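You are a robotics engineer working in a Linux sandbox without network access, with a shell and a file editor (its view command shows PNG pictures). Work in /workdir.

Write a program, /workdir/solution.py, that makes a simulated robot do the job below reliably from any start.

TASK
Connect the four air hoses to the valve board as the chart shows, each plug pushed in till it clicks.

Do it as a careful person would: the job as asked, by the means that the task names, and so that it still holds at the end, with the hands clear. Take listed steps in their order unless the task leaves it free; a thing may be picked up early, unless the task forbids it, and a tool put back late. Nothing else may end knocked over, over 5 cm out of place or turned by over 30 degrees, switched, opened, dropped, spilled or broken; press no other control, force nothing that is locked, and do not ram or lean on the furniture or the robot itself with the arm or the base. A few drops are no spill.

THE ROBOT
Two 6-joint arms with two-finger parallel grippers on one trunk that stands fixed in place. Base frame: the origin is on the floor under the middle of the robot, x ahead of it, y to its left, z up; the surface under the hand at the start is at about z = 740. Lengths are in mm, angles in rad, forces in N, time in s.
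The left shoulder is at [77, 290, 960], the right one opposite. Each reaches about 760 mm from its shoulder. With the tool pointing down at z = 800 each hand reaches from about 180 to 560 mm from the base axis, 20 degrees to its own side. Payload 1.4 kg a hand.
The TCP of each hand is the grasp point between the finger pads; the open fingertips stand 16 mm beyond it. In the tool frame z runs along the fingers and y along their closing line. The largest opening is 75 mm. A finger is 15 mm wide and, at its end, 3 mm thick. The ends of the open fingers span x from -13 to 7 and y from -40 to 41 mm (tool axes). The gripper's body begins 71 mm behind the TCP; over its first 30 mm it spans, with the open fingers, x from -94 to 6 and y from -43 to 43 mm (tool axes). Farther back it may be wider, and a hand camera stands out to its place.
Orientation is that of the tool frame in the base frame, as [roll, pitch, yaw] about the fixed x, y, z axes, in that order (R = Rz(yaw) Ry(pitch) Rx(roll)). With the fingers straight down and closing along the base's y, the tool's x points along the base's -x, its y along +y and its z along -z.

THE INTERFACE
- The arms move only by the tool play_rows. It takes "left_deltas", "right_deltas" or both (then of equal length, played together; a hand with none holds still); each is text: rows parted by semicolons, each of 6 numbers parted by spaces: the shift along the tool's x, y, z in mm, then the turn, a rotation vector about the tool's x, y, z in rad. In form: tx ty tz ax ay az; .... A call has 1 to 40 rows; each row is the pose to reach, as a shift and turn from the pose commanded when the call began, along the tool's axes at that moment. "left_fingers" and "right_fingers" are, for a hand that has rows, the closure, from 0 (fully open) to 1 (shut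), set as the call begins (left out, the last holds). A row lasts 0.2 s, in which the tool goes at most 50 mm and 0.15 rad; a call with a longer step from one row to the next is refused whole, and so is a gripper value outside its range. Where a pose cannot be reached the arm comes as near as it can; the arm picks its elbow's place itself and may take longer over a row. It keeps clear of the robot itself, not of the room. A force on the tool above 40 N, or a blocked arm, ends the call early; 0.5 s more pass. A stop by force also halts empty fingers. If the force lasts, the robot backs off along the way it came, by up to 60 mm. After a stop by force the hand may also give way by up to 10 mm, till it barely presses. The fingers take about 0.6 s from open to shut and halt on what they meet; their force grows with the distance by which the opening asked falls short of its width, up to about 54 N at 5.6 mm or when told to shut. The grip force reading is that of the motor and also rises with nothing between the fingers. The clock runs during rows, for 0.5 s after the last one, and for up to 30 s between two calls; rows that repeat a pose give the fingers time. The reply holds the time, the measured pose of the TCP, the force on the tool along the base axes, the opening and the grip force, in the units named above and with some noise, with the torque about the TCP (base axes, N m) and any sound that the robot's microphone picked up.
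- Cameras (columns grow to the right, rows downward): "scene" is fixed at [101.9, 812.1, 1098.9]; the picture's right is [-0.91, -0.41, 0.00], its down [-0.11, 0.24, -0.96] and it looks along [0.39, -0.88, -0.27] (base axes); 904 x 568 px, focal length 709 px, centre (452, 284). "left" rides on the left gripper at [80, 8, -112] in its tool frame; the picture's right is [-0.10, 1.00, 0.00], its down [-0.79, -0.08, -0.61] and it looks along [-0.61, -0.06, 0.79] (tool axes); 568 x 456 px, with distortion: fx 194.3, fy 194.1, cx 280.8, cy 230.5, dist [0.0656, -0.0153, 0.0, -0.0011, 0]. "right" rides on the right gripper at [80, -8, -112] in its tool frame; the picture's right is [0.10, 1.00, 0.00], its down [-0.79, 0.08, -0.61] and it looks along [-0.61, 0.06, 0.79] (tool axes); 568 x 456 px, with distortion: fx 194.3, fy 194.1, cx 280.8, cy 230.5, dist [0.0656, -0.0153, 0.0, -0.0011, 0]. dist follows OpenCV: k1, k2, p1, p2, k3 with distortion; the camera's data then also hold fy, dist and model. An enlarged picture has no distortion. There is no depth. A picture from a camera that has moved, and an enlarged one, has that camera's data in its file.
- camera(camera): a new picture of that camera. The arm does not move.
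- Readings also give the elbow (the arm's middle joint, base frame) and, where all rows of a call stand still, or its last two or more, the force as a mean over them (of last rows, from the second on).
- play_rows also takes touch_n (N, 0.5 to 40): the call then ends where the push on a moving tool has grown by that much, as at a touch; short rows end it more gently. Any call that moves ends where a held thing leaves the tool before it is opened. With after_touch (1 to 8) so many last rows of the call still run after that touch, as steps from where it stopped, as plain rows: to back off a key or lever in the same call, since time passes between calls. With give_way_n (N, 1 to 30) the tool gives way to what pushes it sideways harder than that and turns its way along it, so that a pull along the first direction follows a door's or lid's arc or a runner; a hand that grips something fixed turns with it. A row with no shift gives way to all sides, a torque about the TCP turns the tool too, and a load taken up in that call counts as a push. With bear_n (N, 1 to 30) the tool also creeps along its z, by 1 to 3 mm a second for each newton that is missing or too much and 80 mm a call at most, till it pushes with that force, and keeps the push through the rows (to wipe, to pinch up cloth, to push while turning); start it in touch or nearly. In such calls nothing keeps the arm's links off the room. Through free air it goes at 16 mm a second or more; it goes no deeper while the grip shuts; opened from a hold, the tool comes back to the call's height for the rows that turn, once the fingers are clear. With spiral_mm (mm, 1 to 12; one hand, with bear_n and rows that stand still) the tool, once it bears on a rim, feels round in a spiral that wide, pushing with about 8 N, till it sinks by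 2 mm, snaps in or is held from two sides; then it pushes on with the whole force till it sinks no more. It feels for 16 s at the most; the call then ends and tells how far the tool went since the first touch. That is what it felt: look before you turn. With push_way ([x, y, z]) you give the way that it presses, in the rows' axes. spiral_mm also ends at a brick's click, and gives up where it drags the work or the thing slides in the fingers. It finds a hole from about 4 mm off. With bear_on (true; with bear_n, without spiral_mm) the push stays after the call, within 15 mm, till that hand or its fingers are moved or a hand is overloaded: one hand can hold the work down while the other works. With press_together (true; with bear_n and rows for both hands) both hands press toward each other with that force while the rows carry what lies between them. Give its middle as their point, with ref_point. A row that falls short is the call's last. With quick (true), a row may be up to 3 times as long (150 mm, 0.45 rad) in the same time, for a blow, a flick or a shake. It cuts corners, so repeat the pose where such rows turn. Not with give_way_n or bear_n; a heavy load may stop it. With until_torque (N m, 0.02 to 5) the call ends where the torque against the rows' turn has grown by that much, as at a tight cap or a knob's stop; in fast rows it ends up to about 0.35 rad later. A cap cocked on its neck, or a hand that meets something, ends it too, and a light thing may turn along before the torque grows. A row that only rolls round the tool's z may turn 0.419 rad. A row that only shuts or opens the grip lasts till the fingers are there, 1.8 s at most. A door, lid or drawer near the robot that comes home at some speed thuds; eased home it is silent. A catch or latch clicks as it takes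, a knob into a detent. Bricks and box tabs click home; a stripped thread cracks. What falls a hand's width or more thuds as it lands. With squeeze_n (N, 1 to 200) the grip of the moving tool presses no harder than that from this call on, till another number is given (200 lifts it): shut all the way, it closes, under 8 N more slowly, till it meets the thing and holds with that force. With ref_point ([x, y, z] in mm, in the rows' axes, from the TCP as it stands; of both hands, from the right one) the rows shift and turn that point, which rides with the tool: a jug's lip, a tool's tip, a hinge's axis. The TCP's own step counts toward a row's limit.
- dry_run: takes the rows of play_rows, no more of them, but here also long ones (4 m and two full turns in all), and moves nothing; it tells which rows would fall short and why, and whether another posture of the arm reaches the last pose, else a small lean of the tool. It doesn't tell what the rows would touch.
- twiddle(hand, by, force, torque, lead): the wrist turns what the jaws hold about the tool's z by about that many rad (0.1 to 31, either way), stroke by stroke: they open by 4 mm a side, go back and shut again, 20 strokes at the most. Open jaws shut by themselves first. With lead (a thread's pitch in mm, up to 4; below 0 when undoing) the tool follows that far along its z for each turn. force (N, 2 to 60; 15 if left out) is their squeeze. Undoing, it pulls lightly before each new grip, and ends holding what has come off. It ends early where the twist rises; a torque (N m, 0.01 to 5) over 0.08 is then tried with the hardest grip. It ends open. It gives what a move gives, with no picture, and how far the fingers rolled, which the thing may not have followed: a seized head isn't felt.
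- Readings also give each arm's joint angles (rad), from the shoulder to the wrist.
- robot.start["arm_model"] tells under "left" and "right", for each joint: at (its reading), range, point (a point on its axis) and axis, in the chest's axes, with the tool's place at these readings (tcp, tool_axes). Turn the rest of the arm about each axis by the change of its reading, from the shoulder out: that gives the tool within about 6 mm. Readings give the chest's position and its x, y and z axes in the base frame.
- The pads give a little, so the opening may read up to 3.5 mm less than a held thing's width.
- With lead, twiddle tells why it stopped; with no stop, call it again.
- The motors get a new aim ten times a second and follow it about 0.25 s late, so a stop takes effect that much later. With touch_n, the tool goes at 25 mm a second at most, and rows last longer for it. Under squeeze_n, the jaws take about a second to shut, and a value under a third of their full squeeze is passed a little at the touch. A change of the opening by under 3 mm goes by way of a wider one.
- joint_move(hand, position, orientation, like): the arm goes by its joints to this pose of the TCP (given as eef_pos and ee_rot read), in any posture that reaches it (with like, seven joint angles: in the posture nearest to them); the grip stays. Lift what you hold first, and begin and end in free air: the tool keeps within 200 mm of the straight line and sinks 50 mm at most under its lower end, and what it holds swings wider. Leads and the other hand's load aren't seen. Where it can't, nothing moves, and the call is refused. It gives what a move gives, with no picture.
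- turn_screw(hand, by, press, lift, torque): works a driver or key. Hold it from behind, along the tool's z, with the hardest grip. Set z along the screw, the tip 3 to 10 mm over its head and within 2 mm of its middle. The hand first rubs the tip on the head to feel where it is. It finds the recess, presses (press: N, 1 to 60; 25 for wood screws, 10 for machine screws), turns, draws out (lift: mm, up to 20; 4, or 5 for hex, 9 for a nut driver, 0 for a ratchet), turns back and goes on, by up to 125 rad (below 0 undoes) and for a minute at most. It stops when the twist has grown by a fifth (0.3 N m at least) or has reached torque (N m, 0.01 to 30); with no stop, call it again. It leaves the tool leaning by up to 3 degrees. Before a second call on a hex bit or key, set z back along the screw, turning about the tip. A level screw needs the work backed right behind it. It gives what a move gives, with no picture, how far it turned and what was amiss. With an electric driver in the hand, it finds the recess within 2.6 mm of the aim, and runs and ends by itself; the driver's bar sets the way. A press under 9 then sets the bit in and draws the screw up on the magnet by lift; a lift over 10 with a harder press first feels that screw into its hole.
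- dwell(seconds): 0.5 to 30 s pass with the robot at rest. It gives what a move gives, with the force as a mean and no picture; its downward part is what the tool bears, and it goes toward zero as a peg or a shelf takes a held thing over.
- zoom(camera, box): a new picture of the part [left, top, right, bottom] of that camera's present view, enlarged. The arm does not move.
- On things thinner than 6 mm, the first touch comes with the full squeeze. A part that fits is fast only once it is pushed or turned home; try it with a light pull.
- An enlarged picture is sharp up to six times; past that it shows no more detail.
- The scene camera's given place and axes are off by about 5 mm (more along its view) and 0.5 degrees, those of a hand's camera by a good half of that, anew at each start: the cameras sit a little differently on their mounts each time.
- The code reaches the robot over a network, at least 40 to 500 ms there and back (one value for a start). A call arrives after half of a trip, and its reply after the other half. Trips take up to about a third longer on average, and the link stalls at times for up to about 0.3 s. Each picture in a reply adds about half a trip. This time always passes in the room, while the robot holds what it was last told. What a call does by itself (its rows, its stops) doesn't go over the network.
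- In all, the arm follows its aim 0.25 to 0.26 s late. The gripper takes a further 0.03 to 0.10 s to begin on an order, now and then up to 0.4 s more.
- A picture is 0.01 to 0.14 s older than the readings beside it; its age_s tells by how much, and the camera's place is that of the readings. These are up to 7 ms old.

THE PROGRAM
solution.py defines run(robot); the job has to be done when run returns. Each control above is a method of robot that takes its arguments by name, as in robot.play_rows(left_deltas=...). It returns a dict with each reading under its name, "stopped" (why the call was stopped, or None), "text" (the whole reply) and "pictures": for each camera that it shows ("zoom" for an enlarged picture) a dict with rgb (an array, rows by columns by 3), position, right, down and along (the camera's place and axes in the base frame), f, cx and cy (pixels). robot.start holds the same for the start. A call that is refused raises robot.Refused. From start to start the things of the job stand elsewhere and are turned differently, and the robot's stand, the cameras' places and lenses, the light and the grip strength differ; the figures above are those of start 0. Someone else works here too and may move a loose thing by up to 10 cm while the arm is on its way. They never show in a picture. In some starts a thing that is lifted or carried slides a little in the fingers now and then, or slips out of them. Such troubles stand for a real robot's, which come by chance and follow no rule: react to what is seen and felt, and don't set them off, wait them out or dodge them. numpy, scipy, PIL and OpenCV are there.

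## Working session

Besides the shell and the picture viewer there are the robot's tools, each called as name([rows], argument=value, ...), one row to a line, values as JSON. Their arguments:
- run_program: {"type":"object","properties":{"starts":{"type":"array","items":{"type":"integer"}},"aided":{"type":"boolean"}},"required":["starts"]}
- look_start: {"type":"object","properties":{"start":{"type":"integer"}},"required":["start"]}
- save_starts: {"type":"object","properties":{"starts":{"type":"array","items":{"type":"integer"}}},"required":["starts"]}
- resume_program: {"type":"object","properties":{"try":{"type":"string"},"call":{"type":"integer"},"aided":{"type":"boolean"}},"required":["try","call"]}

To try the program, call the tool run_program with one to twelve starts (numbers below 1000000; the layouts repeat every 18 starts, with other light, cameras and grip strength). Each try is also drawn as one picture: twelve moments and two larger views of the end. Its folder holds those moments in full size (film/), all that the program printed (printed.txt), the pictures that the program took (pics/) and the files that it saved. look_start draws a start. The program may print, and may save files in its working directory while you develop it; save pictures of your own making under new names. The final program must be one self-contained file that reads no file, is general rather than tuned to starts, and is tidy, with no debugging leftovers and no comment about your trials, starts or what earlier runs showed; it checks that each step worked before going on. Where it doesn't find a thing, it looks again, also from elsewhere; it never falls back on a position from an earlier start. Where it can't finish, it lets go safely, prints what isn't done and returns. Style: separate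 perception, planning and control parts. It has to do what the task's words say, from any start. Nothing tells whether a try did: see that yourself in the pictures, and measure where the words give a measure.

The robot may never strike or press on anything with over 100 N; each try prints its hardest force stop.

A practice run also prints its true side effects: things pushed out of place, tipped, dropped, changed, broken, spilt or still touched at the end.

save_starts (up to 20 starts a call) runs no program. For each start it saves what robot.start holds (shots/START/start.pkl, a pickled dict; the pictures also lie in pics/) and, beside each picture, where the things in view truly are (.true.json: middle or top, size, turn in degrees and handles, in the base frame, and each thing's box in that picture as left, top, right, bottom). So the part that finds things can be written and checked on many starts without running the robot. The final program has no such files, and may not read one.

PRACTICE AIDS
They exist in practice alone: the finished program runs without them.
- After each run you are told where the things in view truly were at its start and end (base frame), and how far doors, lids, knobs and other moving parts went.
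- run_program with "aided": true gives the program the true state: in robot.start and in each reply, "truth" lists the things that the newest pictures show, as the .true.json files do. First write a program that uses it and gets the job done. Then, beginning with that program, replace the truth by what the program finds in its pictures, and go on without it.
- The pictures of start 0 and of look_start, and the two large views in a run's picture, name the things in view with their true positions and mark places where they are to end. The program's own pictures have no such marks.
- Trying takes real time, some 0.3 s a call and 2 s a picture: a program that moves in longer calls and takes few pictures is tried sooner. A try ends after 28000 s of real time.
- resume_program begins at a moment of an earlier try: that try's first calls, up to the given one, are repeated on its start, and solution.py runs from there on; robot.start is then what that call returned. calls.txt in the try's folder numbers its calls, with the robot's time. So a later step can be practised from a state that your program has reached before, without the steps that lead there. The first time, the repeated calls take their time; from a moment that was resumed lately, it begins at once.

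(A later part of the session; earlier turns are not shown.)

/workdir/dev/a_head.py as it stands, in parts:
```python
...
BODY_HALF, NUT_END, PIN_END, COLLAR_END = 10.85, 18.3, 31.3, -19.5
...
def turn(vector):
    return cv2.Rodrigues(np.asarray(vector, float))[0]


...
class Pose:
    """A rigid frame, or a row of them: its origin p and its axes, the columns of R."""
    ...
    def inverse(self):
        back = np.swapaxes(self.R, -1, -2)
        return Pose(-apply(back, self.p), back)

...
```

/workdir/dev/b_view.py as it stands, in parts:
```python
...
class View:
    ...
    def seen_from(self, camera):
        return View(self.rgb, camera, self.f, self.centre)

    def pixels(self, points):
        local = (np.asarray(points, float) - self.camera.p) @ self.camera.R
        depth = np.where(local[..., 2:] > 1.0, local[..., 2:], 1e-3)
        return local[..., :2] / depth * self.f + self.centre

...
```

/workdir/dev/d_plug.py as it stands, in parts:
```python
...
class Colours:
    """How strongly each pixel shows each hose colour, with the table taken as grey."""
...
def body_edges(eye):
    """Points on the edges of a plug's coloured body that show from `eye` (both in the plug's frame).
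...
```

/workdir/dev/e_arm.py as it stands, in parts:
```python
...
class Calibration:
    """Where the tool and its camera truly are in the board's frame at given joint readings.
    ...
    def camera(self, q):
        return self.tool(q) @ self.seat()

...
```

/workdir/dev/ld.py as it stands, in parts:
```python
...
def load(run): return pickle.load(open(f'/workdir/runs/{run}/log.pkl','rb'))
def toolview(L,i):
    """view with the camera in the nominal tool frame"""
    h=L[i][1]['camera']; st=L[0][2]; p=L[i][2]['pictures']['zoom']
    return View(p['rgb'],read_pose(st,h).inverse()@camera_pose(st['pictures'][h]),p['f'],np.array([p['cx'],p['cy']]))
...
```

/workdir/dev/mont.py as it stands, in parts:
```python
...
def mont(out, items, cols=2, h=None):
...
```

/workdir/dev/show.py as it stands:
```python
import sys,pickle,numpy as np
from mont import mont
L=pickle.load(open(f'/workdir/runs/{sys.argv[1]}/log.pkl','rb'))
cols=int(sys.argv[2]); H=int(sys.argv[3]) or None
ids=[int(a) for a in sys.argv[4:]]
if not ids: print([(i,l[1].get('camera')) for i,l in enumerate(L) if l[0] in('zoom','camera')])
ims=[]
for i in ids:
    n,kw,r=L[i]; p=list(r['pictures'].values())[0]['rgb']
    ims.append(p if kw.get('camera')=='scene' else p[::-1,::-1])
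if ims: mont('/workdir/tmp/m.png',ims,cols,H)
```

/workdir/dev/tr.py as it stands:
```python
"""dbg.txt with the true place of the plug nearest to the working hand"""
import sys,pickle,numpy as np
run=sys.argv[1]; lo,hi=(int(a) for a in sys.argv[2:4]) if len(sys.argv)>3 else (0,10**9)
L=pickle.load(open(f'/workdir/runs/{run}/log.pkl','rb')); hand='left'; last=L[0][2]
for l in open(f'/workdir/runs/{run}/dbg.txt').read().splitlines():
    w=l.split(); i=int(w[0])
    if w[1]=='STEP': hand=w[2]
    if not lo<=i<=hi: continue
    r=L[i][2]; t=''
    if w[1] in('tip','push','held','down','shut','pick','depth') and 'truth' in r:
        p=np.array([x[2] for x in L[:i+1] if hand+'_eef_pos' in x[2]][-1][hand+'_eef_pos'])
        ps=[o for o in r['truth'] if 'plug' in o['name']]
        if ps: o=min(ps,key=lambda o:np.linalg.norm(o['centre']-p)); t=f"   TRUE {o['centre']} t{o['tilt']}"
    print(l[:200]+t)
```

```bash
cd /workdir/dev; python3 tr.py 018_start5 | cut -c1-250
```

```text
44 >> Chart: C1 red, C2 blue, 1A blue, 1B red, 2A yellow, 2B green, L1 green, L2 yellow
50 PLUGS r(-182,118,90;2.6) r(-181,-221,-90;1.7) y(-124,-75,-102;2.5) y(-51,257,73;1.3) g(-47,-222,-86;1.7) g(-36,115,83;1.6) b(-90,-153,-92;1.7) b(-84,185,89;1.6) cpu 6 real 52
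50 STEP right green [-36. 115.   7.] port 2B place None grip [36. -8.  0.] cost 1.8
55   pick [-34.1 115.8   6.3] [-1.6 -0.3] h 82 q 0.91 grip [36. -8.  0.] cost 0.3   TRUE [443.0, 125.0, 747.0] t90
57   down [-0.1 -2.3  2.5] [-0.4  0.6 -0.1] F [-4.6, -5.6, 4.6] gap 26.6 1.2   TRUE [443.0, 125.0, 747.0] t90
58   shut [3.5 1.8 2.5] [ 0.7 -0.3 -0. ] F [-4.0, -3.8, 2.3] gap 15.4 60.2   TRUE [445.0, 130.0, 748.0] t91
63   held [ 1.5  0.7 18.2] change [ 5.7  0.5 -1.9] [-0.7 -2.3  0.8] q 0.67   TRUE [445.0, -73.0, 788.0] t90
63   mouth [  0.  -76.3  45.2] [ 0.  -1.3  0.2] 14.509934896118068
64     tip [-3.3 -0.3  2.8] F [-3.7, -2.5, 1.1]   TRUE [447.0, -76.0, 790.0] t88
65     tip [ 6.8 -0.4  0. ] F [-2.2, 0.2, 2.0]   TRUE [457.0, -75.0, 787.0] t88
66     tip [10.8 -0.5  0.7] F [-5.1, -1.4, -3.6]   TRUE [461.0, -75.0, 786.0] t89
67   TEXT heard: snap
67     push 24.0 [16.7 -1.8  1.3] [ 1.  -1.3 -0.7] F [-3.7, -1.0, -3.6]   TRUE [466.0, -75.0, 786.0] t89
70 >> The green hose has clicked into 2B.
89 PLUGS r(-182,118,90;6.1) r(-181,-221,-90;4.1) y(-125,-75,-102;5.2) y(-47,259,74;3.3) b(-82,187,90;3.0) b(-88,-156,-92;2.1) cpu 13 real 108
89 STEP left blue [ -88. -156.    7.] port 1A place None grip [36. -8. -8.] cost 4.3
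94   pick [ -90.1 -157.4    8.1] [ 0.2 -1.3] h -92 q 0.74 grip [36.  8. -8.] cost 0.5   TRUE [387.0, -165.0, 747.0] t90
96   down [-0.5  1.  -1.1] [0.1 0.2 0.2] F [-5.4, 5.1, 3.0] gap 29.4 0.3   TRUE [387.0, -165.0, 747.0] t90
97   shut [ 1.6 -1.2 -0.5] [-0.3  0.1  0.1] F [-4.5, 4.4, 2.6] gap 15.0 59.8   TRUE [384.0, -167.0, 748.0] t90
102   held [ 3.4 -0.1 14. ] change [ 0.2  0.2 -2.1] [-1.5 -1.  -0.4] q 0.80   TRUE [440.0, 73.0, 787.0] t90
102   mouth [ 0.  76.7 45. ] [0.  1.7 0. ] 11.264839430374115
103     tip [-3.8  0.6  3.4] F [-4.4, 2.0, 0.8]   TRUE [447.0, 76.0, 790.0] t89
104     tip [6.4 0.1 0.4] F [-4.1, 0.7, 3.2]   TRUE [457.0, 75.0, 786.0] t89
105     tip [10.9  0.1  1.1] F [-3.7, 1.9, -2.0]   TRUE [461.0, 75.0, 786.0] t90
106   TEXT heard: snap
106     push 24.0 [16.   1.7  1.2] [-1.2 -1.2  0.6] F [-4.2, 1.8, -2.6]   TRUE [467.0, 75.0, 786.0] t90
109 >> The blue hose has clicked into 1A.
116 PLUGS r(-182,119,90;2.5) r(-181,-221,-90;1.7) y(-51,257,73;1.0) y(-125,-74,-102;0.9) g(-18,-225,-35;1.7) b(-84,259,29;1.5) cpu 16 real 156
116 STEP right green [ -18. -225.    7.] port L1 place None grip [36. 16.  0.] cost 3.3
121   pick [ -17.6 -225.4    7.4] [-1.3  0.4] h -34 q 0.96 grip [42.  8.  8.] cost 2.4   TRUE [467.0, -233.0, 747.0] t90
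123   down [-2.8 -1.   0.9] [-1.1  0.3  0.1] F [-8.6, -0.4, 9.9] gap 28.7 0.6   TRUE [467.0, -233.0, 747.0] t90
124   shut [4.3 1.  1. ] [-0.8 -1.1 -0.3] F [-3.1, -1.4, 3.4] gap 13.3 59.8   TRUE [476.0, -233.0, 748.0] t90
129   held [-6.1  1.  26.2] change [17.8  1.5 -3.1] [-20.2  -2.1  -1. ] q 0.78   TRUE [453.0, -142.0, 789.0] t89
129   mouth [   0.  -144.9   45.5] [ 0.  -0.9  0.5] 26.852549851137574
132     tip [-3.   1.5  4.4] F [-0.5, -1.0, -1.8]   TRUE [443.0, -145.0, 792.0] t86
133     tip [9.2 3.2 2.1] F [-3.1, 0.0, 3.7]   TRUE [453.0, -141.0, 790.0] t87
134     tip [9.1 4.2 3. ] F [-3.9, -1.5, -1.1]   TRUE [453.0, -141.0, 790.0] t87
135     push 24.0 [9.1 3.2 3.3] [0.5 0.3 0.1] F [-7.0, -3.1, 1.0]   TRUE [453.0, -141.0, 791.0] t86
136     push 28.0 [9.3 2.1 3.2] [0.3 0.4 0. ] F [-4.6, -1.4, 0.9]   TRUE [453.0, -141.0, 790.0] t85
137   TEXT stopped in row 8 (right hand): the arm was blocked; the commanded pose is now the measured one
137     push 32.0 [9.9 1.6 3.7] [ 0.5  0.4 -0.1] F [0.0, 1.0, -0.3]   TRUE [453.0, -141.0, 791.0] t85
141   held [-4.2  0.9 22.9] change [-3.6 -0.7  1.1] [-0.2  2.3  1.5] q 0.74   TRUE [435.0, -143.0, 793.0] t86
141   mouth [   0.  -145.3   45.2] [ 0.  -1.3  0.2] 23.586822636531636
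142     tip [-4.8 -0.8  2.4] F [0.1, 0.3, 1.5]   TRUE [444.0, -145.0, 790.0] t88
143     tip [5.7 2.2 0.5] F [-3.3, 0.5, 2.9]   TRUE [453.0, -142.0, 787.0] t89
144     tip [5.9 1.8 0.6] F [-7.6, -2.2, 0.5]   TRUE [453.0, -142.0, 787.0] t89
147   held [-5.8  1.  25.7] change [ 3.1  0.6 -0.8] [ 0.1 -1.9 -1.1] q 0.78   TRUE [438.0, -146.0, 791.0] t88
147   mouth [   0.  -145.4   45.1] [ 0.  -1.4  0.1] 26.431456273294863
148     tip [-2.8 -1.4  1. ] F [-4.1, -1.0, 1.0]   TRUE [443.0, -146.0, 789.0] t87
149     tip [9.8 0.6 4. ] F [0.4, 0.9, -6.2]   TRUE [454.0, -144.0, 789.0] t87
150     tip [9.  0.1 2.9] F [-3.6, -1.3, -1.8]   TRUE [453.0, -144.0, 789.0] t87
151     push 24.0 [ 9.2 -1.8  2.5] [ 0.3  0.2 -0.3] F [-7.6, -1.6, 0.7]   TRUE [453.0, -144.0, 790.0] t86
152     push 28.0 [ 9.3 -2.   2. ] [ 0.3  0.3 -0.3] F [-5.9, -1.1, 0.3]   TRUE [454.0, -144.0, 789.0] t86
153   TEXT heard: snap | stopped in row 10 (right hand): the arm was blocked; the commanded pose is now the measured one
153     push 32.0 [23.1 -1.6  2.2] [ 1.5 -1.7 -1. ] F [-0.6, 3.6, -1.8]   TRUE [466.0, -144.0, 787.0] t88
157 >> The green hose has clicked into L1.
164 PLUGS r(-182,118,90;1.7) r(-181,-221,-91;1.7) y(-125,-75,-103;2.1) y(-51,257,72;0.6) b(-84,259,29;1.5) cpu 19 real 240
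164 STEP left blue [-84. 259.   7.] port C2 place None grip [36. -8.  0.] cost 4.7
169   pick [-82.2 260.2   6.6] [ 0.2 -0.3] h 29 q 0.91 grip [36.  0.  8.] cost 4.2   TRUE [401.0, 265.0, 747.0] t90
174   down [-3.3 -1.4  0.2] [-0.2  0.9  0.6] F [-1.6, -1.5, 9.7] gap 29.0 0.1   TRUE [401.0, 265.0, 747.0] t90
175   shut [-0.5 -2.4  0.3] [-0.3  0.   0.6] F [0.1, 0.8, 4.8] gap 15.4 60.0   TRUE [404.0, 266.0, 747.0] t90
180   held [-3.   0.  14.4] change [2.8 0.  0.2] [ 1.3 -0.3 -0.4] q 0.76   TRUE [446.0, 138.0, 792.0] t91
180   mouth None [0. 0. 0.] 16.98738150067315
182     tip [-4.3 -1.8  3.8] F [0.4, -1.8, 1.6]   TRUE [449.0, 140.0, 790.0] t90
183     tip [ 1.8 -3.9 -0.3] F [-4.6, -1.4, 3.8]   TRUE [454.0, 138.0, 785.0] t89
184     tip [ 2.  -4.1  0. ] F [-8.1, 3.6, 1.8]   TRUE [454.0, 138.0, 785.0] t89
187   held [-5.3 -0.4 18. ] change [ 4.  -0.4 -1.6] [-0.8 -3.6  0.7] q 0.76   TRUE [445.0, 138.0, 793.0] t90
187   mouth None [0. 0. 0.] 18.485538869166266
189     tip [-5.2 -1.2  0.5] F [0.7, -0.2, 0.9]   TRUE [444.0, 142.0, 787.0] t86
190     tip [ 6.4 -0.3  3.1] F [-3.7, -0.2, -4.1]   TRUE [454.0, 141.0, 788.0] t87
191     tip [6.6 1.5 2.7] F [-5.3, 0.6, -1.2]   TRUE [455.0, 143.0, 788.0] t87
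194   held [-6.1 -0.5 19.5] change [ 1.5 -0.1 -0.8] [-0.6 -1.5  0.3] q 0.76   TRUE [439.0, 139.0, 792.0] t87
194   mouth [  0.  145.4  45.2] [0.  1.4 0.2] 18.91768960392032
196     tip [-3.9 -1.9  3.7] F [0.5, -1.0, 1.9]   TRUE [444.0, 142.0, 792.0] t85
197     tip [ 6.9 -4.4  4.1] F [-3.8, 0.6, 3.2]   TRUE [454.0, 139.0, 791.0] t86
198     tip [ 6.5 -5.8  5. ] F [-6.7, 2.7, -0.1]   TRUE [454.0, 139.0, 792.0] t85
201   held [-6.1 -0.5 19.4] change [-0.  -0.   0.1] [0.6 0.5 0.1] q 0.76   TRUE [439.0, 141.0, 793.0] t85
201   mouth [  0.  145.4  45.3] [0.  1.4 0.3] 19.21593124940257
202     tip [-2.8 -1.4  2.8] F [-2.9, 0.5, 0.9]   TRUE [444.0, 143.0, 791.0] t85
203     tip [ 7.7 -5.5  4.4] F [-3.4, 0.4, -5.3]   TRUE [454.0, 138.0, 790.0] t86
204     tip [ 6.6 -7.2  5. ] F [-6.7, 1.5, -0.4]   TRUE [454.0, 138.0, 792.0] t85
207   held [-5.8 -0.4 19. ] change [-0.5  0.   0.2] [-0.7  0.4  0.1] q 0.74   TRUE [439.0, 140.0, 793.0] t86
207   mouth [  0.  145.4  44.9] [ 0.   1.4 -0.1] 18.968593669314146
209     tip [-4.8 -0.7  1.1] F [1.3, -1.8, -1.2]   TRUE [443.0, 143.0, 788.0] t85
210     tip [ 6.8 -4.8  3.2] F [-2.6, -1.1, -4.3]   TRUE [454.0, 139.0, 788.0] t86
211     tip [ 6.3 -5.8  3.3] F [-6.4, 2.8, -0.5]   TRUE [454.0, 139.0, 790.0] t85
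211 >> Setback: the blue plug doesn't go into C2.
222 PLUGS r(-182,118,90;1.8) r(-181,-221,-91;1.6) y(-125,-75,-103;2.2) y(-50,256,73;0.7) b(-95,137,-0;0.8) cpu 22 real 353
222 STEP right yellow [-50. 256.   7.] port L2 place None grip [42.  0.  0.] cost 4.3
227   pick [-50.5 261.2   6.5] [-0.5 -0.2] h 74 q 0.91 grip [42. -8.  0.] cost 0.5   TRUE [430.0, 267.0, 747.0] t90
229   down [ 0.2 -0.8  2.3] [ 0.2  0.1 -0. ] F [-3.9, -6.2, 4.2] gap 26.6 0.1   TRUE [430.0, 267.0, 747.0] t90
230   shut [1.8 1.2 2.4] [ 0.7 -0.2  0.2] F [-3.5, -3.5, 4.3] gap 15.4 59.9   TRUE [427.0, 269.0, 748.0] t91
235   held [ 3.9  0.9 17.5] change [ 2.6  0.6 -2.3] [ 2.2 -0.6  3.1] q 0.72   TRUE [442.0, -194.0, 788.0] t90
235   mouth [   0.  -196.6   44.8] [ 0.  -0.6 -0.2] 13.320535148932988
236     tip [-4.3  0.8  3. ] F [-4.3, -1.1, 0.6]   TRUE [446.0, -196.0, 790.0] t89
237     tip [6.6 0.3 0.2] F [-1.9, 1.7, 0.9]   TRUE [456.0, -196.0, 786.0] t90
238     tip [10.   0.9  0.9] F [-3.2, -1.5, -2.4]   TRUE [460.0, -195.0, 786.0] t90
239     push 24.0 [13.  -0.1  0.8] [ 0.3 -0.8 -0.5] F [-3.9, -0.4, -2.2]   TRUE [463.0, -195.0, 786.0] t89
240   TEXT heard: snap
240     push 28.0 [16.7 -0.2  1.2] [ 0.5 -1.4 -0.5] F [-5.8, 0.2, 0.3]   TRUE [466.0, -196.0, 786.0] t90
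243 >> The yellow hose has clicked into L2.
250 PLUGS r(-182,-220,-82;1.6) r(-183,117,83;0.9) y(-148,-233,-60;0.4) b(-184,-24,97;1.7) cpu 25 real 417
250 STEP left red [-182. -220.    7.] port 1B place None grip [36.  0.  0.] cost 5.4
255   pick [-183.4 -224.4    5.1] [ 1.1 -1. ] h -81 q 0.67 grip [36.  0.  0.] cost 0.0   TRUE [295.0, -232.0, 747.0] t90
259   down [0.5 3.5 1.5] [0.8 0.6 0.5] F [-2.4, 5.8, 5.1] gap 26.2 0.1   TRUE [295.0, -232.0, 747.0] t90
260   shut [0.9 1.7 1.3] [0.5 0.5 0.4] F [-3.7, 7.1, 4.5] gap 15.4 60.0   TRUE [294.0, -234.0, 747.0] t90
265   held [-0.4 -0.  13. ] change [ 0.  -0.   0.8] [ 0.5 -1.7 -0.7] q 0.80   TRUE [446.0, 18.0, 796.0] t91
265   mouth [ 0.  18.2 43.4] [ 0.  -6.8 -1.6] 13.021420237590903
269     tip [-1.4 -1.7  5.7] F [3.3, -3.8, -1.0]   TRUE [449.0, 15.0, 789.0] t89
270     tip [ 3.6 -4.2  2.4] F [-4.9, -0.9, 4.2]   TRUE [454.0, 12.0, 787.0] t88
271     tip [ 3.6 -4.3  3.7] F [-6.4, 3.0, -0.1]   TRUE [454.0, 12.0, 788.0] t88
274   held [-0.5 -0.1 13.2] change [ 0.2 -0.  -0.1] [-0.1 -0.3  0.5] q 0.80   TRUE [443.0, 12.0, 791.0] t89
274   mouth [ 0.  27.1 45.6] [0.  2.1 0.6] 13.125389445547523
276     tip [-2.9 -1.4  1.9] F [2.8, -3.8, -1.5]   TRUE [448.0, 24.0, 787.0] t89
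277     tip [ 4.4 -3.2  3. ] F [-3.8, 0.3, -4.0]   TRUE [454.0, 22.0, 788.0] t88
278     tip [ 3.8 -3.3  2.9] F [-6.4, 2.9, 0.1]   TRUE [454.0, 21.0, 789.0] t88
281   held [-0.7 -0.1 13.5] change [ 0.3 -0.  -0.1] [-0.1 -0.3 -0. ] q 0.80   TRUE [444.0, 21.0, 794.0] t89
281   mouth None [0.  2.1 0.6] 13.222082270216317
283     tip [-3.3  0.1  4.8] F [2.5, -3.1, -1.4]   TRUE [447.0, 25.0, 791.0] t88
284     tip [ 4.  -4.1  1.8] F [-4.0, 0.4, 3.5]   TRUE [454.0, 20.0, 789.0] t88
285     tip [ 4.  -4.5  2.6] F [-6.2, 2.6, 0.4]   TRUE [453.0, 20.0, 789.0] t87
288   held [-0.4 -0.1 12.9] change [-0.6  0.   0.3] [ 0.2  0.5 -0.1] q 0.80   TRUE [444.0, 20.0, 794.0] t89
288   mouth None [0.  2.1 0.6] 13.019507844367931
290     tip [-3.4  0.1  0.9] F [2.0, -4.2, -2.1]   TRUE [447.0, 25.0, 786.0] t89
291     tip [ 7.7 -0.1  2.4] F [-2.1, -1.6, -5.6]   TRUE [457.0, 24.0, 786.0] t89
292     tip [10.5 -0.2  1.3] F [-4.1, 3.1, -5.3]   TRUE [461.0, 24.0, 786.0] t89
293   TEXT heard: snap
293     push 24.0 [16.1  1.9  1.6] [-0.9 -0.5  1.4] F [-4.4, 3.1, -4.4]   TRUE [466.0, 24.0, 786.0] t89
296 >> The red hose has clicked into 1B.
303 PLUGS r(-185,156,49;2.7) y(-148,-233,-60;0.5) b(-202,-42,121;1.6) cpu 27 real 509
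303 STEP left red [-185.  156.    7.] port C1 place None grip [36.  0.  0.] cost 5.4
308   pick [-182.7  158.9    6.5] [ 0.5 -0.4] h 49 q 0.89 grip [36.  0.  0.] cost 0.0   TRUE [298.0, 164.0, 747.0] t90
313   TEXT left hand out of reach, approached as far as the arm can: row 3 (row 3: the arm would meet the robot's body; short by 3.0 mm and 0.0 rad)
313 >> Setback: the fingers don't get down to the plug.
330 PLUGS r(-186,156,50;5.4) y(-148,-233,-60;1.7) b(-200,-45,121;1.7) cpu 30 real 533
330 STEP left yellow [-148. -233.    6.] port 2A place None grip [36.  0.  0.] cost 5.4
335   pick [-145.1 -235.3    5.5] [-0.7 -1.2] h -60 q 0.80 grip [36.  0.  0.] cost 0.0   TRUE [333.0, -244.0, 747.0] t90
338   down [1.6 0.7 0.7] [0.  0.2 0.1] F [-1.3, -0.4, 6.0] gap 26.2 0.0   TRUE [333.0, -244.0, 747.0] t90
339   shut [ 1.4 -0.8  0.7] [-0.3  0.2  0. ] F [-1.4, 0.8, 3.7] gap 15.4 59.4   TRUE [334.0, -244.0, 748.0] t91
344   held [ 1.7 -0.1 11.6] change [ 0.6 -0.1  0.1] [ 0.3 -1.4 -0.3] q 0.78   TRUE [439.0, -27.0, 789.0] t90
344   mouth [  0.  -22.6  45.4] [0.  2.4 0.4] 10.794153960633205
346     tip [-4.2 -0.5  3.4] F [-1.8, -0.1, -2.0]   TRUE [445.0, -25.0, 788.0] t88
347     tip [ 3.9 -1.8  2.2] F [-5.0, -0.1, 3.2]   TRUE [454.0, -27.0, 788.0] t89
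348     tip [ 4.1 -2.   2.7] F [-6.1, 1.2, 0.8]   TRUE [454.0, -27.0, 788.0] t88
351   held [ 1.6 -0.1 11.9] change [ 0.3 -0.1 -0.2] [-0.1 -0.   0.1] q 0.78   TRUE [439.0, -25.0, 788.0] t88
351   mouth [  0.  -22.9  45.2] [0.  2.1 0.2] 11.073656564679933
352     tip [-4.4 -0.7  0. ] F [-5.3, 3.1, 1.4]   TRUE [446.0, -25.0, 787.0] t88
353     tip [ 8.6 -0.1  2.6] F [-1.1, -1.6, -5.3]   TRUE [458.0, -25.0, 786.0] t89
354     tip [11.2 -0.1  1.1] F [-4.8, 2.5, -1.7]   TRUE [461.0, -25.0, 786.0] t89
355   TEXT heard: snap
355     push 24.0 [16.9  1.8  1.7] [-1.  -1.2  0.9] F [-4.1, 3.5, -3.4]   TRUE [466.0, -25.0, 786.0] t90
358 >> The yellow hose has clicked into 2A.
365 PLUGS r(-185,156,49;2.7) b(-242,-72,166;0.5) cpu 32 real 612
365 STEP left red [-185.  156.    7.] port C1 place None grip [36.  0.  8.] cost 6.6
370   pick [-182.8  159.     6.2] [-0.  -0.3] h 49 q 0.91 grip [36.  0.  8.] cost 1.2   TRUE [298.0, 164.0, 747.0] t90
372   down [-2.3  0.1  0.4] [ 0.4  0.1 -0.4] F [-1.5, -0.1, 7.2] gap 29.0 0.0   TRUE [298.0, 164.0, 747.0] t90
373   shut [ 0.4 -0.8 -0.1] [ 0.2 -0.5 -0.5] F [-1.3, 0.4, 8.1] gap 15.4 59.9   TRUE [297.0, 167.0, 748.0] t89
378   held [-0.8 -0.1 12.8] change [ 1.6 -0.1 -0.1] [-2.6  0.4  0.9] q 0.78   TRUE [442.0, 194.0, 788.0] t89
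378   mouth [  0.  197.3  44.9] [ 0.   1.3 -0.1] 14.153107123807299
379     tip [-1.2 -1.   4.9] F [-2.7, -0.8, 1.7]   TRUE [451.0, 195.0, 791.0] t90
380     tip [6.1 0.3 0.8] F [-3.9, 0.1, 4.0]   TRUE [457.0, 196.0, 786.0] t90
381     tip [ 8.9 -1.   1.4] F [-3.5, 1.6, -2.6]   TRUE [460.0, 196.0, 786.0] t90
382   TEXT heard: snap
382     push 24.0 [15.3  0.8  1.2] [-0.5 -1.3  0.4] F [-5.1, -0.2, -0.5]   TRUE [467.0, 196.0, 786.0] t90
385 >> The red hose has clicked into C1.
392 PLUGS b(-241,-72,167;0.5) cpu 33 real 653
392 STEP left blue [-241.  -72.    7.] port False place (array([-170.,  -40.,    7.]), np.float64(-143.0)) grip [  0.  10. 165.] cost 12.1
397   pick [-237.   -82.4   -3.8] [ 1.8 25.3] h -178 q 0.89 grip [  0.   0. 165.] cost 0.8   TRUE [228.0, -83.0, 730.0] t62
399   TEXT left hand out of reach, approached as far as the arm can: row 1 (row 1: the arm would meet the robot's body; short by 7.0 mm and 0.017 rad)
399 >> Setback: the fingers don't get down to the plug.
410 PLUGS b(-242,-72,165;0.5) cpu 34 real 668
410 STEP right blue [-242.  -72.    7.] port False place (array([-170., -120.,    7.]), np.float64(-145.0)) grip [  0.   0. 165.] cost 12.4
415   pick [-239.3  -83.4   -4.9] [13.2 24.8] h -179 q 0.85 grip [  0.   0. 165.] cost 0.8   TRUE [228.0, -83.0, 730.0] t62
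417   TEXT right hand out of reach, approached as far as the arm can: row 2 (row 2: the arm would meet the robot's body; short by 5.0 mm and 0.0 rad)
417 >> Setback: the fingers don't get down to the plug.
428 PLUGS b(-242,-72,166;0.5) cpu 35 real 684
428 STEP left blue [-242.  -72.    7.] port False place (array([-170.,  -40.,    7.]), np.float64(-144.0)) grip [ 15.   0. 165.] cost 12.7
433   pick [-238.4  -80.5   -4.2] [13.1 24.5] h -179 q 0.91 grip [  0.   0. 180.] cost 5.1   TRUE [228.0, -83.0, 730.0] t62
435   TEXT left hand out of reach, approached as far as the arm can: row 1 (row 1: the arm would meet the robot's body; short by 12.0 mm and 0.017 rad)
435 >> Setback: the fingers don't get down to the plug.
446 PLUGS b(-241,-72,167;0.5) cpu 36 real 700
446 STEP right blue [-241.  -72.    7.] port False place (array([-170.,  -40.,    7.]), np.float64(-143.0)) grip [  0. -10. 165.] cost 13.7
450   TEXT right hand out of reach, approached as far as the arm can: row 6 (row 6: the arm would meet the robot's body; short by 5.0 mm and 0.035 rad)
450 >> Setback: the way to the plug is barred.
450 REFUSED joint_move it found no way there; nothing moved
```

```bash
cd /workdir/dev; cat dbg.py mont.py; cat > v1.py <<'E'
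"""held fits over their pictures: v1.py RUN calls..."""
exec(open('/workdir/dev/ld.py').read())
run=sys.argv[1]; L=load(run); notes=pickle.load(open(f'/workdir/runs/{run}/notes.pkl','rb')); ims=[]
for c in map(int,sys.argv[2:]):
    n=[n for n in notes if n[1]=='held' and n[0]==c][0]; plan=[p for p in notes if p[1]=='plan' and p[0]<=c][-1]
    h=L[c][1]['camera']; v=toolview(L,c); e=plan[4][h][Calibration.SEAT]; v=v.seen_from(v.camera@Pose(e[:3],turn(e[3:])))
    im=v.rgb.copy(); P=Pose(n[3],n[4])
    col=Colours(v.rgb,plan[5][h])
    pts,ways,ins,outl=body_edges(P.inverse()(v.camera.p))
    for p in v.pixels(P(pts)): cv2.circle(im,tuple(np.int32(p*16)),16,(255,255,255),-1,cv2.LINE_AA,4)
    for p in v.pixels(P([[PIN_END,0,0],[NUT_END,0,0],[COLLAR_END,0,0]])): cv2.circle(im,tuple(np.int32(p*16)),40,(255,0,255),-1,cv2.LINE_AA,4)
    ims.append(im[::-1,::-1])
mont('/workdir/tmp/m.png',ims,2,None)
E
python3 v1.py 018_start5 180 187 129 141
```

```text
def mkview(p):
    R=Rotation.from_matrix(np.array([p['right'],p['down'],p['along']]).T).as_matrix()
    return View(p['rgb'],Pose(np.array(p['position'])-[0,0,740],R),p['f'],np.array([p['cx'],p['cy']]))
def draw_plug(im,view,pose,k=1,col=(255,0,255)):
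    def line(a,b):
        u=view.pixels(pose(np.array([a,b])))
        if np.abs(u).max()<5000: cv2.line(im,tuple((((u[0]+.5)*k-.5)*16).astype(int)),tuple((((u[1]+.5)*k-.5)*16).astype(int)),col,1,cv2.LINE_AA,4)
    for i in range(6):
        for x in (-11,11): line(HEXAGON[i]+[x,0,0],HEXAGON[(i+1)%6]+[x,0,0])
        line(HEXAGON[i]-[11,0,0],HEXAGON[i]+[11,0,0])
        line(HEXAGON[i]*.3+[32,0,0],HEXAGON[(i+1)%6]*.3+[32,0,0])
    line([11,0,0],[32,0,0])
import sys, numpy as np
from PIL import Image
def mont(out, items, cols=2, h=None):
    ims=[]
    for it in items:
        if isinstance(it,str):
            rot=it.endswith('@'); im=Image.open(it.rstrip('@')).convert('RGB')
            if rot: im=im.rotate(180)
        else: im=Image.fromarray(np.ascontiguousarray(it))
        if h: im=im.resize((int(im.width*h/im.height),h),Image.LANCZOS)
        ims.append(im)
    rows=[ims[i:i+cols] for i in range(0,len(ims),cols)]
    W=max(sum(i.width for i in r) for r in rows); H=sum(max(i.height for i in r) for r in rows)
    o=Image.new('RGB',(W,H)); y=0
    for r in rows:
        x=0
        for i in r: o.paste(i,(x,y)); x+=i.width
        y+=max(i.height for i in r)
    o.save(out)
if __name__=='__main__':
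    mont('/workdir/tmp/m.png',sys.argv[3:],int(sys.argv[1]),int(sys.argv[2]) or None)
```

View /workdir/tmp/m.png

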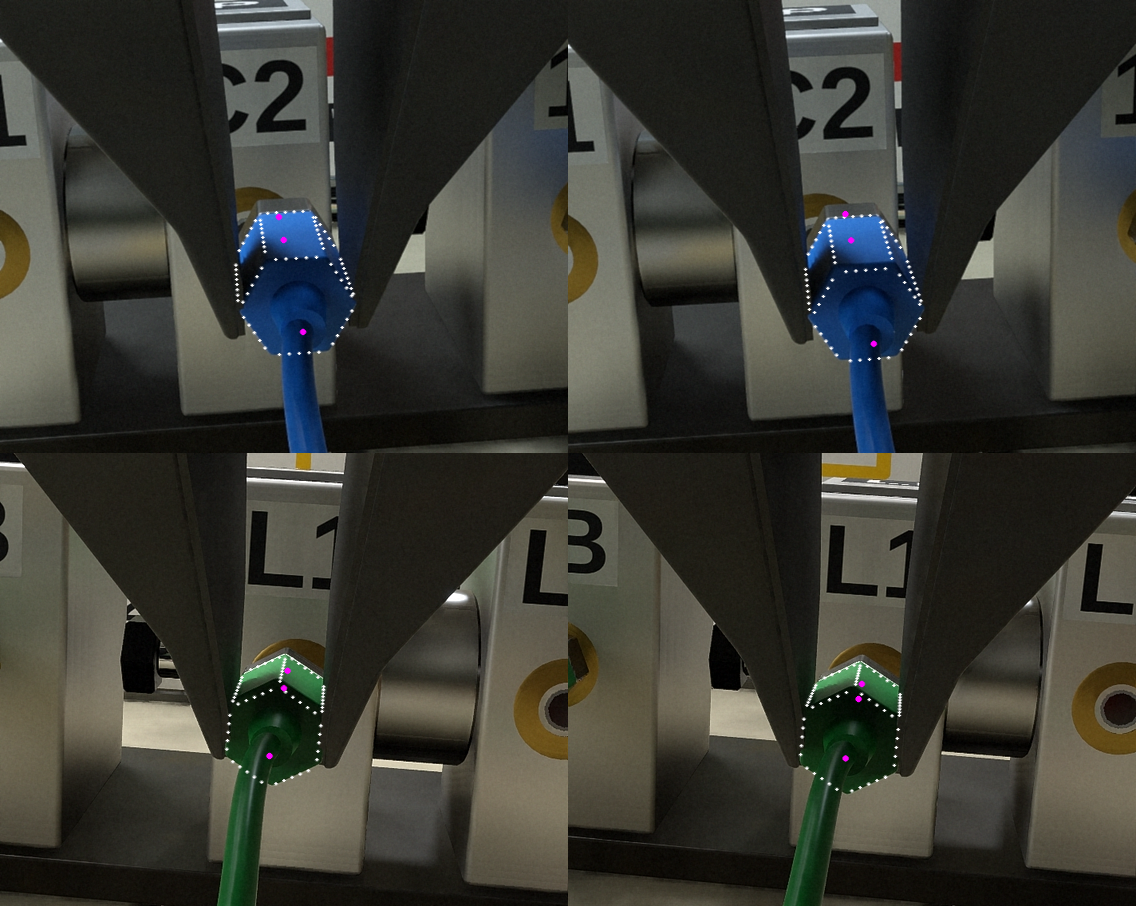

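```bash
cd /workdir/dev; cat x1.py x2.py; grep -l spiral ../runs/*/solution.py; grep -c spiral ../runs/*/calls.txt; python3 show.py 018_start1 3 400 | cut -c1-1500
```

```text
def body(robot):
    job = restore(robot, '012_start18', 621); arm = job.arms[0]; held = job.held; port = 1; tip = held(PIN_TIP)
    line = (arm.tool(tip) - port_point(port)) * [0, 1, 1]
    pose = job.upright_tool(plug_at_port(port, SEATED_DEPTH).moved(line), held)
    def aim(F):
        q = arm.model.solve(pose, arm.posture())[0]
        return q + arm.chain.jacobian(q, tip)[:3].T @ (arm.model.board().R @ [F, 0, 0]) / STIFFNESS
    def go(Fs, **kw):
        t = job.link.readings['clock']
        rows = arm.chain.tool(arm.aim).inverse() @ arm.chain.tool(np.array([aim(F) for F in Fs]))
        text = "; ".join(" ".join(f"{value:.5f}" for value in row) for row in np.c_[rows.p, turn_of(rows.R)])
        r = job.link.call('play_rows', left_deltas=text, **kw)
        arm.aim = arm.posture() if r['stopped'] else aim(Fs[-1])
        print(Fs, 'dt %.1f' % (r['clock'] - t), arm.tool(tip) - pose(tip), np.degrees(pose.step_to(arm.tool)[3:]), arm.reading('contact_force'), r['stopped'], 'snap' in r['text'])
        return not r['stopped']
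    go([5]); go([8])
    go([12, 13, 14, 14, 14, 14, 14, 14]); go([4]); go([8])
    go([12, 16, 16, 16, 16, 16, 16]); go([4]); go([8])
    go([12, 16, 12, 8, 4]); go([4]); go([8])
    go([13, 18, 13, 8, 4]); go([4]); go([8])
    go([13, 18, 23, 28, 28, 23, 18, 13, 8, 4]); go([4])
def true_plug(job, arm):
    r = job.link.readings; p = np.array(r[arm.hand + '_eef_pos'])
    return min((o for o in r['truth'] if 'plug' in o['name']), key=lambda o: np.linalg.norm(o['centre'] - p))['centre']
def trials(job, arm, port, colour, variants, n):
    held = job.held; rng = np.random.default_rng(0)
    def tool_at(depth, dy=0, dz=0): return job.upright_tool(plug_at_port(port, depth).moved(shift + [0, dy, dz]), held)
    shift = np.zeros(3)
    arm.move(tool_at(-25), step=12.); arm.move(tool_at(-10), step=6.)
    held, view = job.look_in_hand(arm, colour, held, arm.tool(held([20, 0, 3])), 5.0)
    base = locate_port(view, port) - port_point(port); tip = held(PIN_TIP); print('base', base)
    for k in range(n):
        off = rng.uniform(-3, 3, 2)
        for F, sway, heights in variants:
            shift = base + [0, *off]
            arm.move(tool_at(-20), step=12.); arm.move(tool_at(-10), tool_at(-2), step=4.)
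            t0 = true_plug(job, arm)
            q = arm.posture(); postures = [arm.model.solve(tool_at(2, 0, dz), q)[0] for dz in heights]
            lag = arm.chain.friction(q); lead = np.clip(arm.aim - q, *lag); aims = []
            push = arm.chain.jacobian(q, tip)[:3].T @ (arm.model.board().R @ [1, 0, 0]) / STIFFNESS
            for i, (change, posture) in enumerate(zip(np.diff([q, *postures], axis=0), postures)):
                lead = np.clip(lead + 14 * change, *lag)
                aims.append(posture + lead + push * F * min(1, (i + 1) / 2) + np.eye(6)[4] * sway * [0, 1, 0, -1][i % 4])
            arm.play(aims)
            t1 = true_plug(job, arm); m1 = arm.tool(tip) - port_point(port)
            q = arm.model.solve(job.upright_tool(plug_at_port(port, 9).moved(m1 * [0, 1, 1]), held), q)[0]
            arm.play([q + push * f for f in (8, 13, 13, 13, 8, 4, 4)])
            t2 = true_plug(job, arm); m2 = arm.tool(tip) - port_point(port)
            print(off, F, sway, len(heights), 'start', t0, 'swept', t1, m1, 'pulse', t2, m2)
            if t2[0] > 455:
                q = arm.posture(); arm.play([q + push * f for f in (-2, -6, -8)])
    held2, view = job.look_in_hand(arm, colour, held, arm.tool(held([20, 0, 3])), 5.0); print(held.p, held2.p)
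def body(robot):
    job = restore(robot, '012_start18', 63); job.held = pickle.load(open('/workdir/runs/012_start18/notes.pkl', 'rb'))[1]; job.held = Pose(job.held[3], job.held[4])
    Z = np.interp(np.arange(29), [0, 2, 8, 22, 28], [0, 0, 4, -4, 0])
    trials(job, job.arms[1], 5, 'green', [(3, 0.06, Z), (5, 0.08, Z)], 6)
../runs/003_start0/calls.txt:0
../runs/004_start10/calls.txt:0
../runs/004_start13/calls.txt:0
../runs/005_start10/calls.txt:0
../runs/006_start0/calls.txt:0
../runs/007_start0/calls.txt:0
../runs/008_start18/calls.txt:0
../runs/009_start18/calls.txt:0
../runs/010_start18/calls.txt:0
../runs/011_start25/calls.txt:0
../runs/011_start3/calls.txt:0
../runs/012_start18/calls.txt:0
../runs/013_start18/calls.txt:0
../runs/014_start18/calls.txt:0
../runs/015_start18/calls.txt:0
../runs/016_start18/calls.txt:0
../runs/017_start18/calls.txt:0
../runs/018_start1/calls.txt:0
../runs/018_start2/calls.txt:0
../runs/018_start4/calls.txt:0
../runs/018_start5/calls.txt:0
[(6, 'left'), (8, 'left'), (10, 'left'), (12, 'left'), (14, 'left'), (16, 'left'), (18, 'left'), (20, 'left'), (22, 'left'), (24, 'left'), (27, 'right'), (29, 'right'), (31, 'right'), (33, 'right'), (35, 'right'), (37, 'right'), (39, 'right'), (41, 'right'), (43, 'right'), (47, 'left'), (48, 'left'), (49, 'right'), (50, 'right'), (53, 'right'), (55, 'right'), (63, 'right'), (74, 'left'), (75, 'left'), (76, 'right'), (77, 'right'), (80, 'left'), (82, 'left'), (90, 'left'), (102, 'left'), (103, 'left'), (104, 'right'), (105, 'right'), (108, 'left'), (110, 'left'), (118, 'left'), (129, 'left'), (130, 'left'), (131, 'right'), (132, 'right'), (135, 'right'), (137, 'right'), (145, 'right'), (156, 'left'), (157, 'left'), (158, 'right'), (159, 'right'), (162, 'right'), (164, 'right'), (172, 'right'), (183, 'left'),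 (184, 'left'), (185, 'right'), (186, 'right'), (189, 'left'), (191, 'left'), (199, 'left'), (210, 'left'), (211, 'left'), (212, 'right'), (213, 'right'), (216, 'left'), (218, 'left'), (228, 'left'), (229, 'left'), (230, 'right'), (231, 'right'), (234, 'right'), (236, 'right'), (244, 'right'), (255, 'left'), (256, 'left'), (257, 'right'), (258, 'right'), (261, 'right'), (263, 'right'), (271, 'right'), (280, 'right'), (290, 'left'), (291, 'left'), (292, 'right'), (293, 'right'), (296, 'left'), (298, 'left'), (309, 'left'), (316, 'left'), (328, 'left'), (334, 'left'), (350, 'scene')]
```

```bash
cd /workdir/dev; python3 show.py 018_start1 3 400 211 212 216 218 256 261 271 280 291
```

```text
(no output)
```

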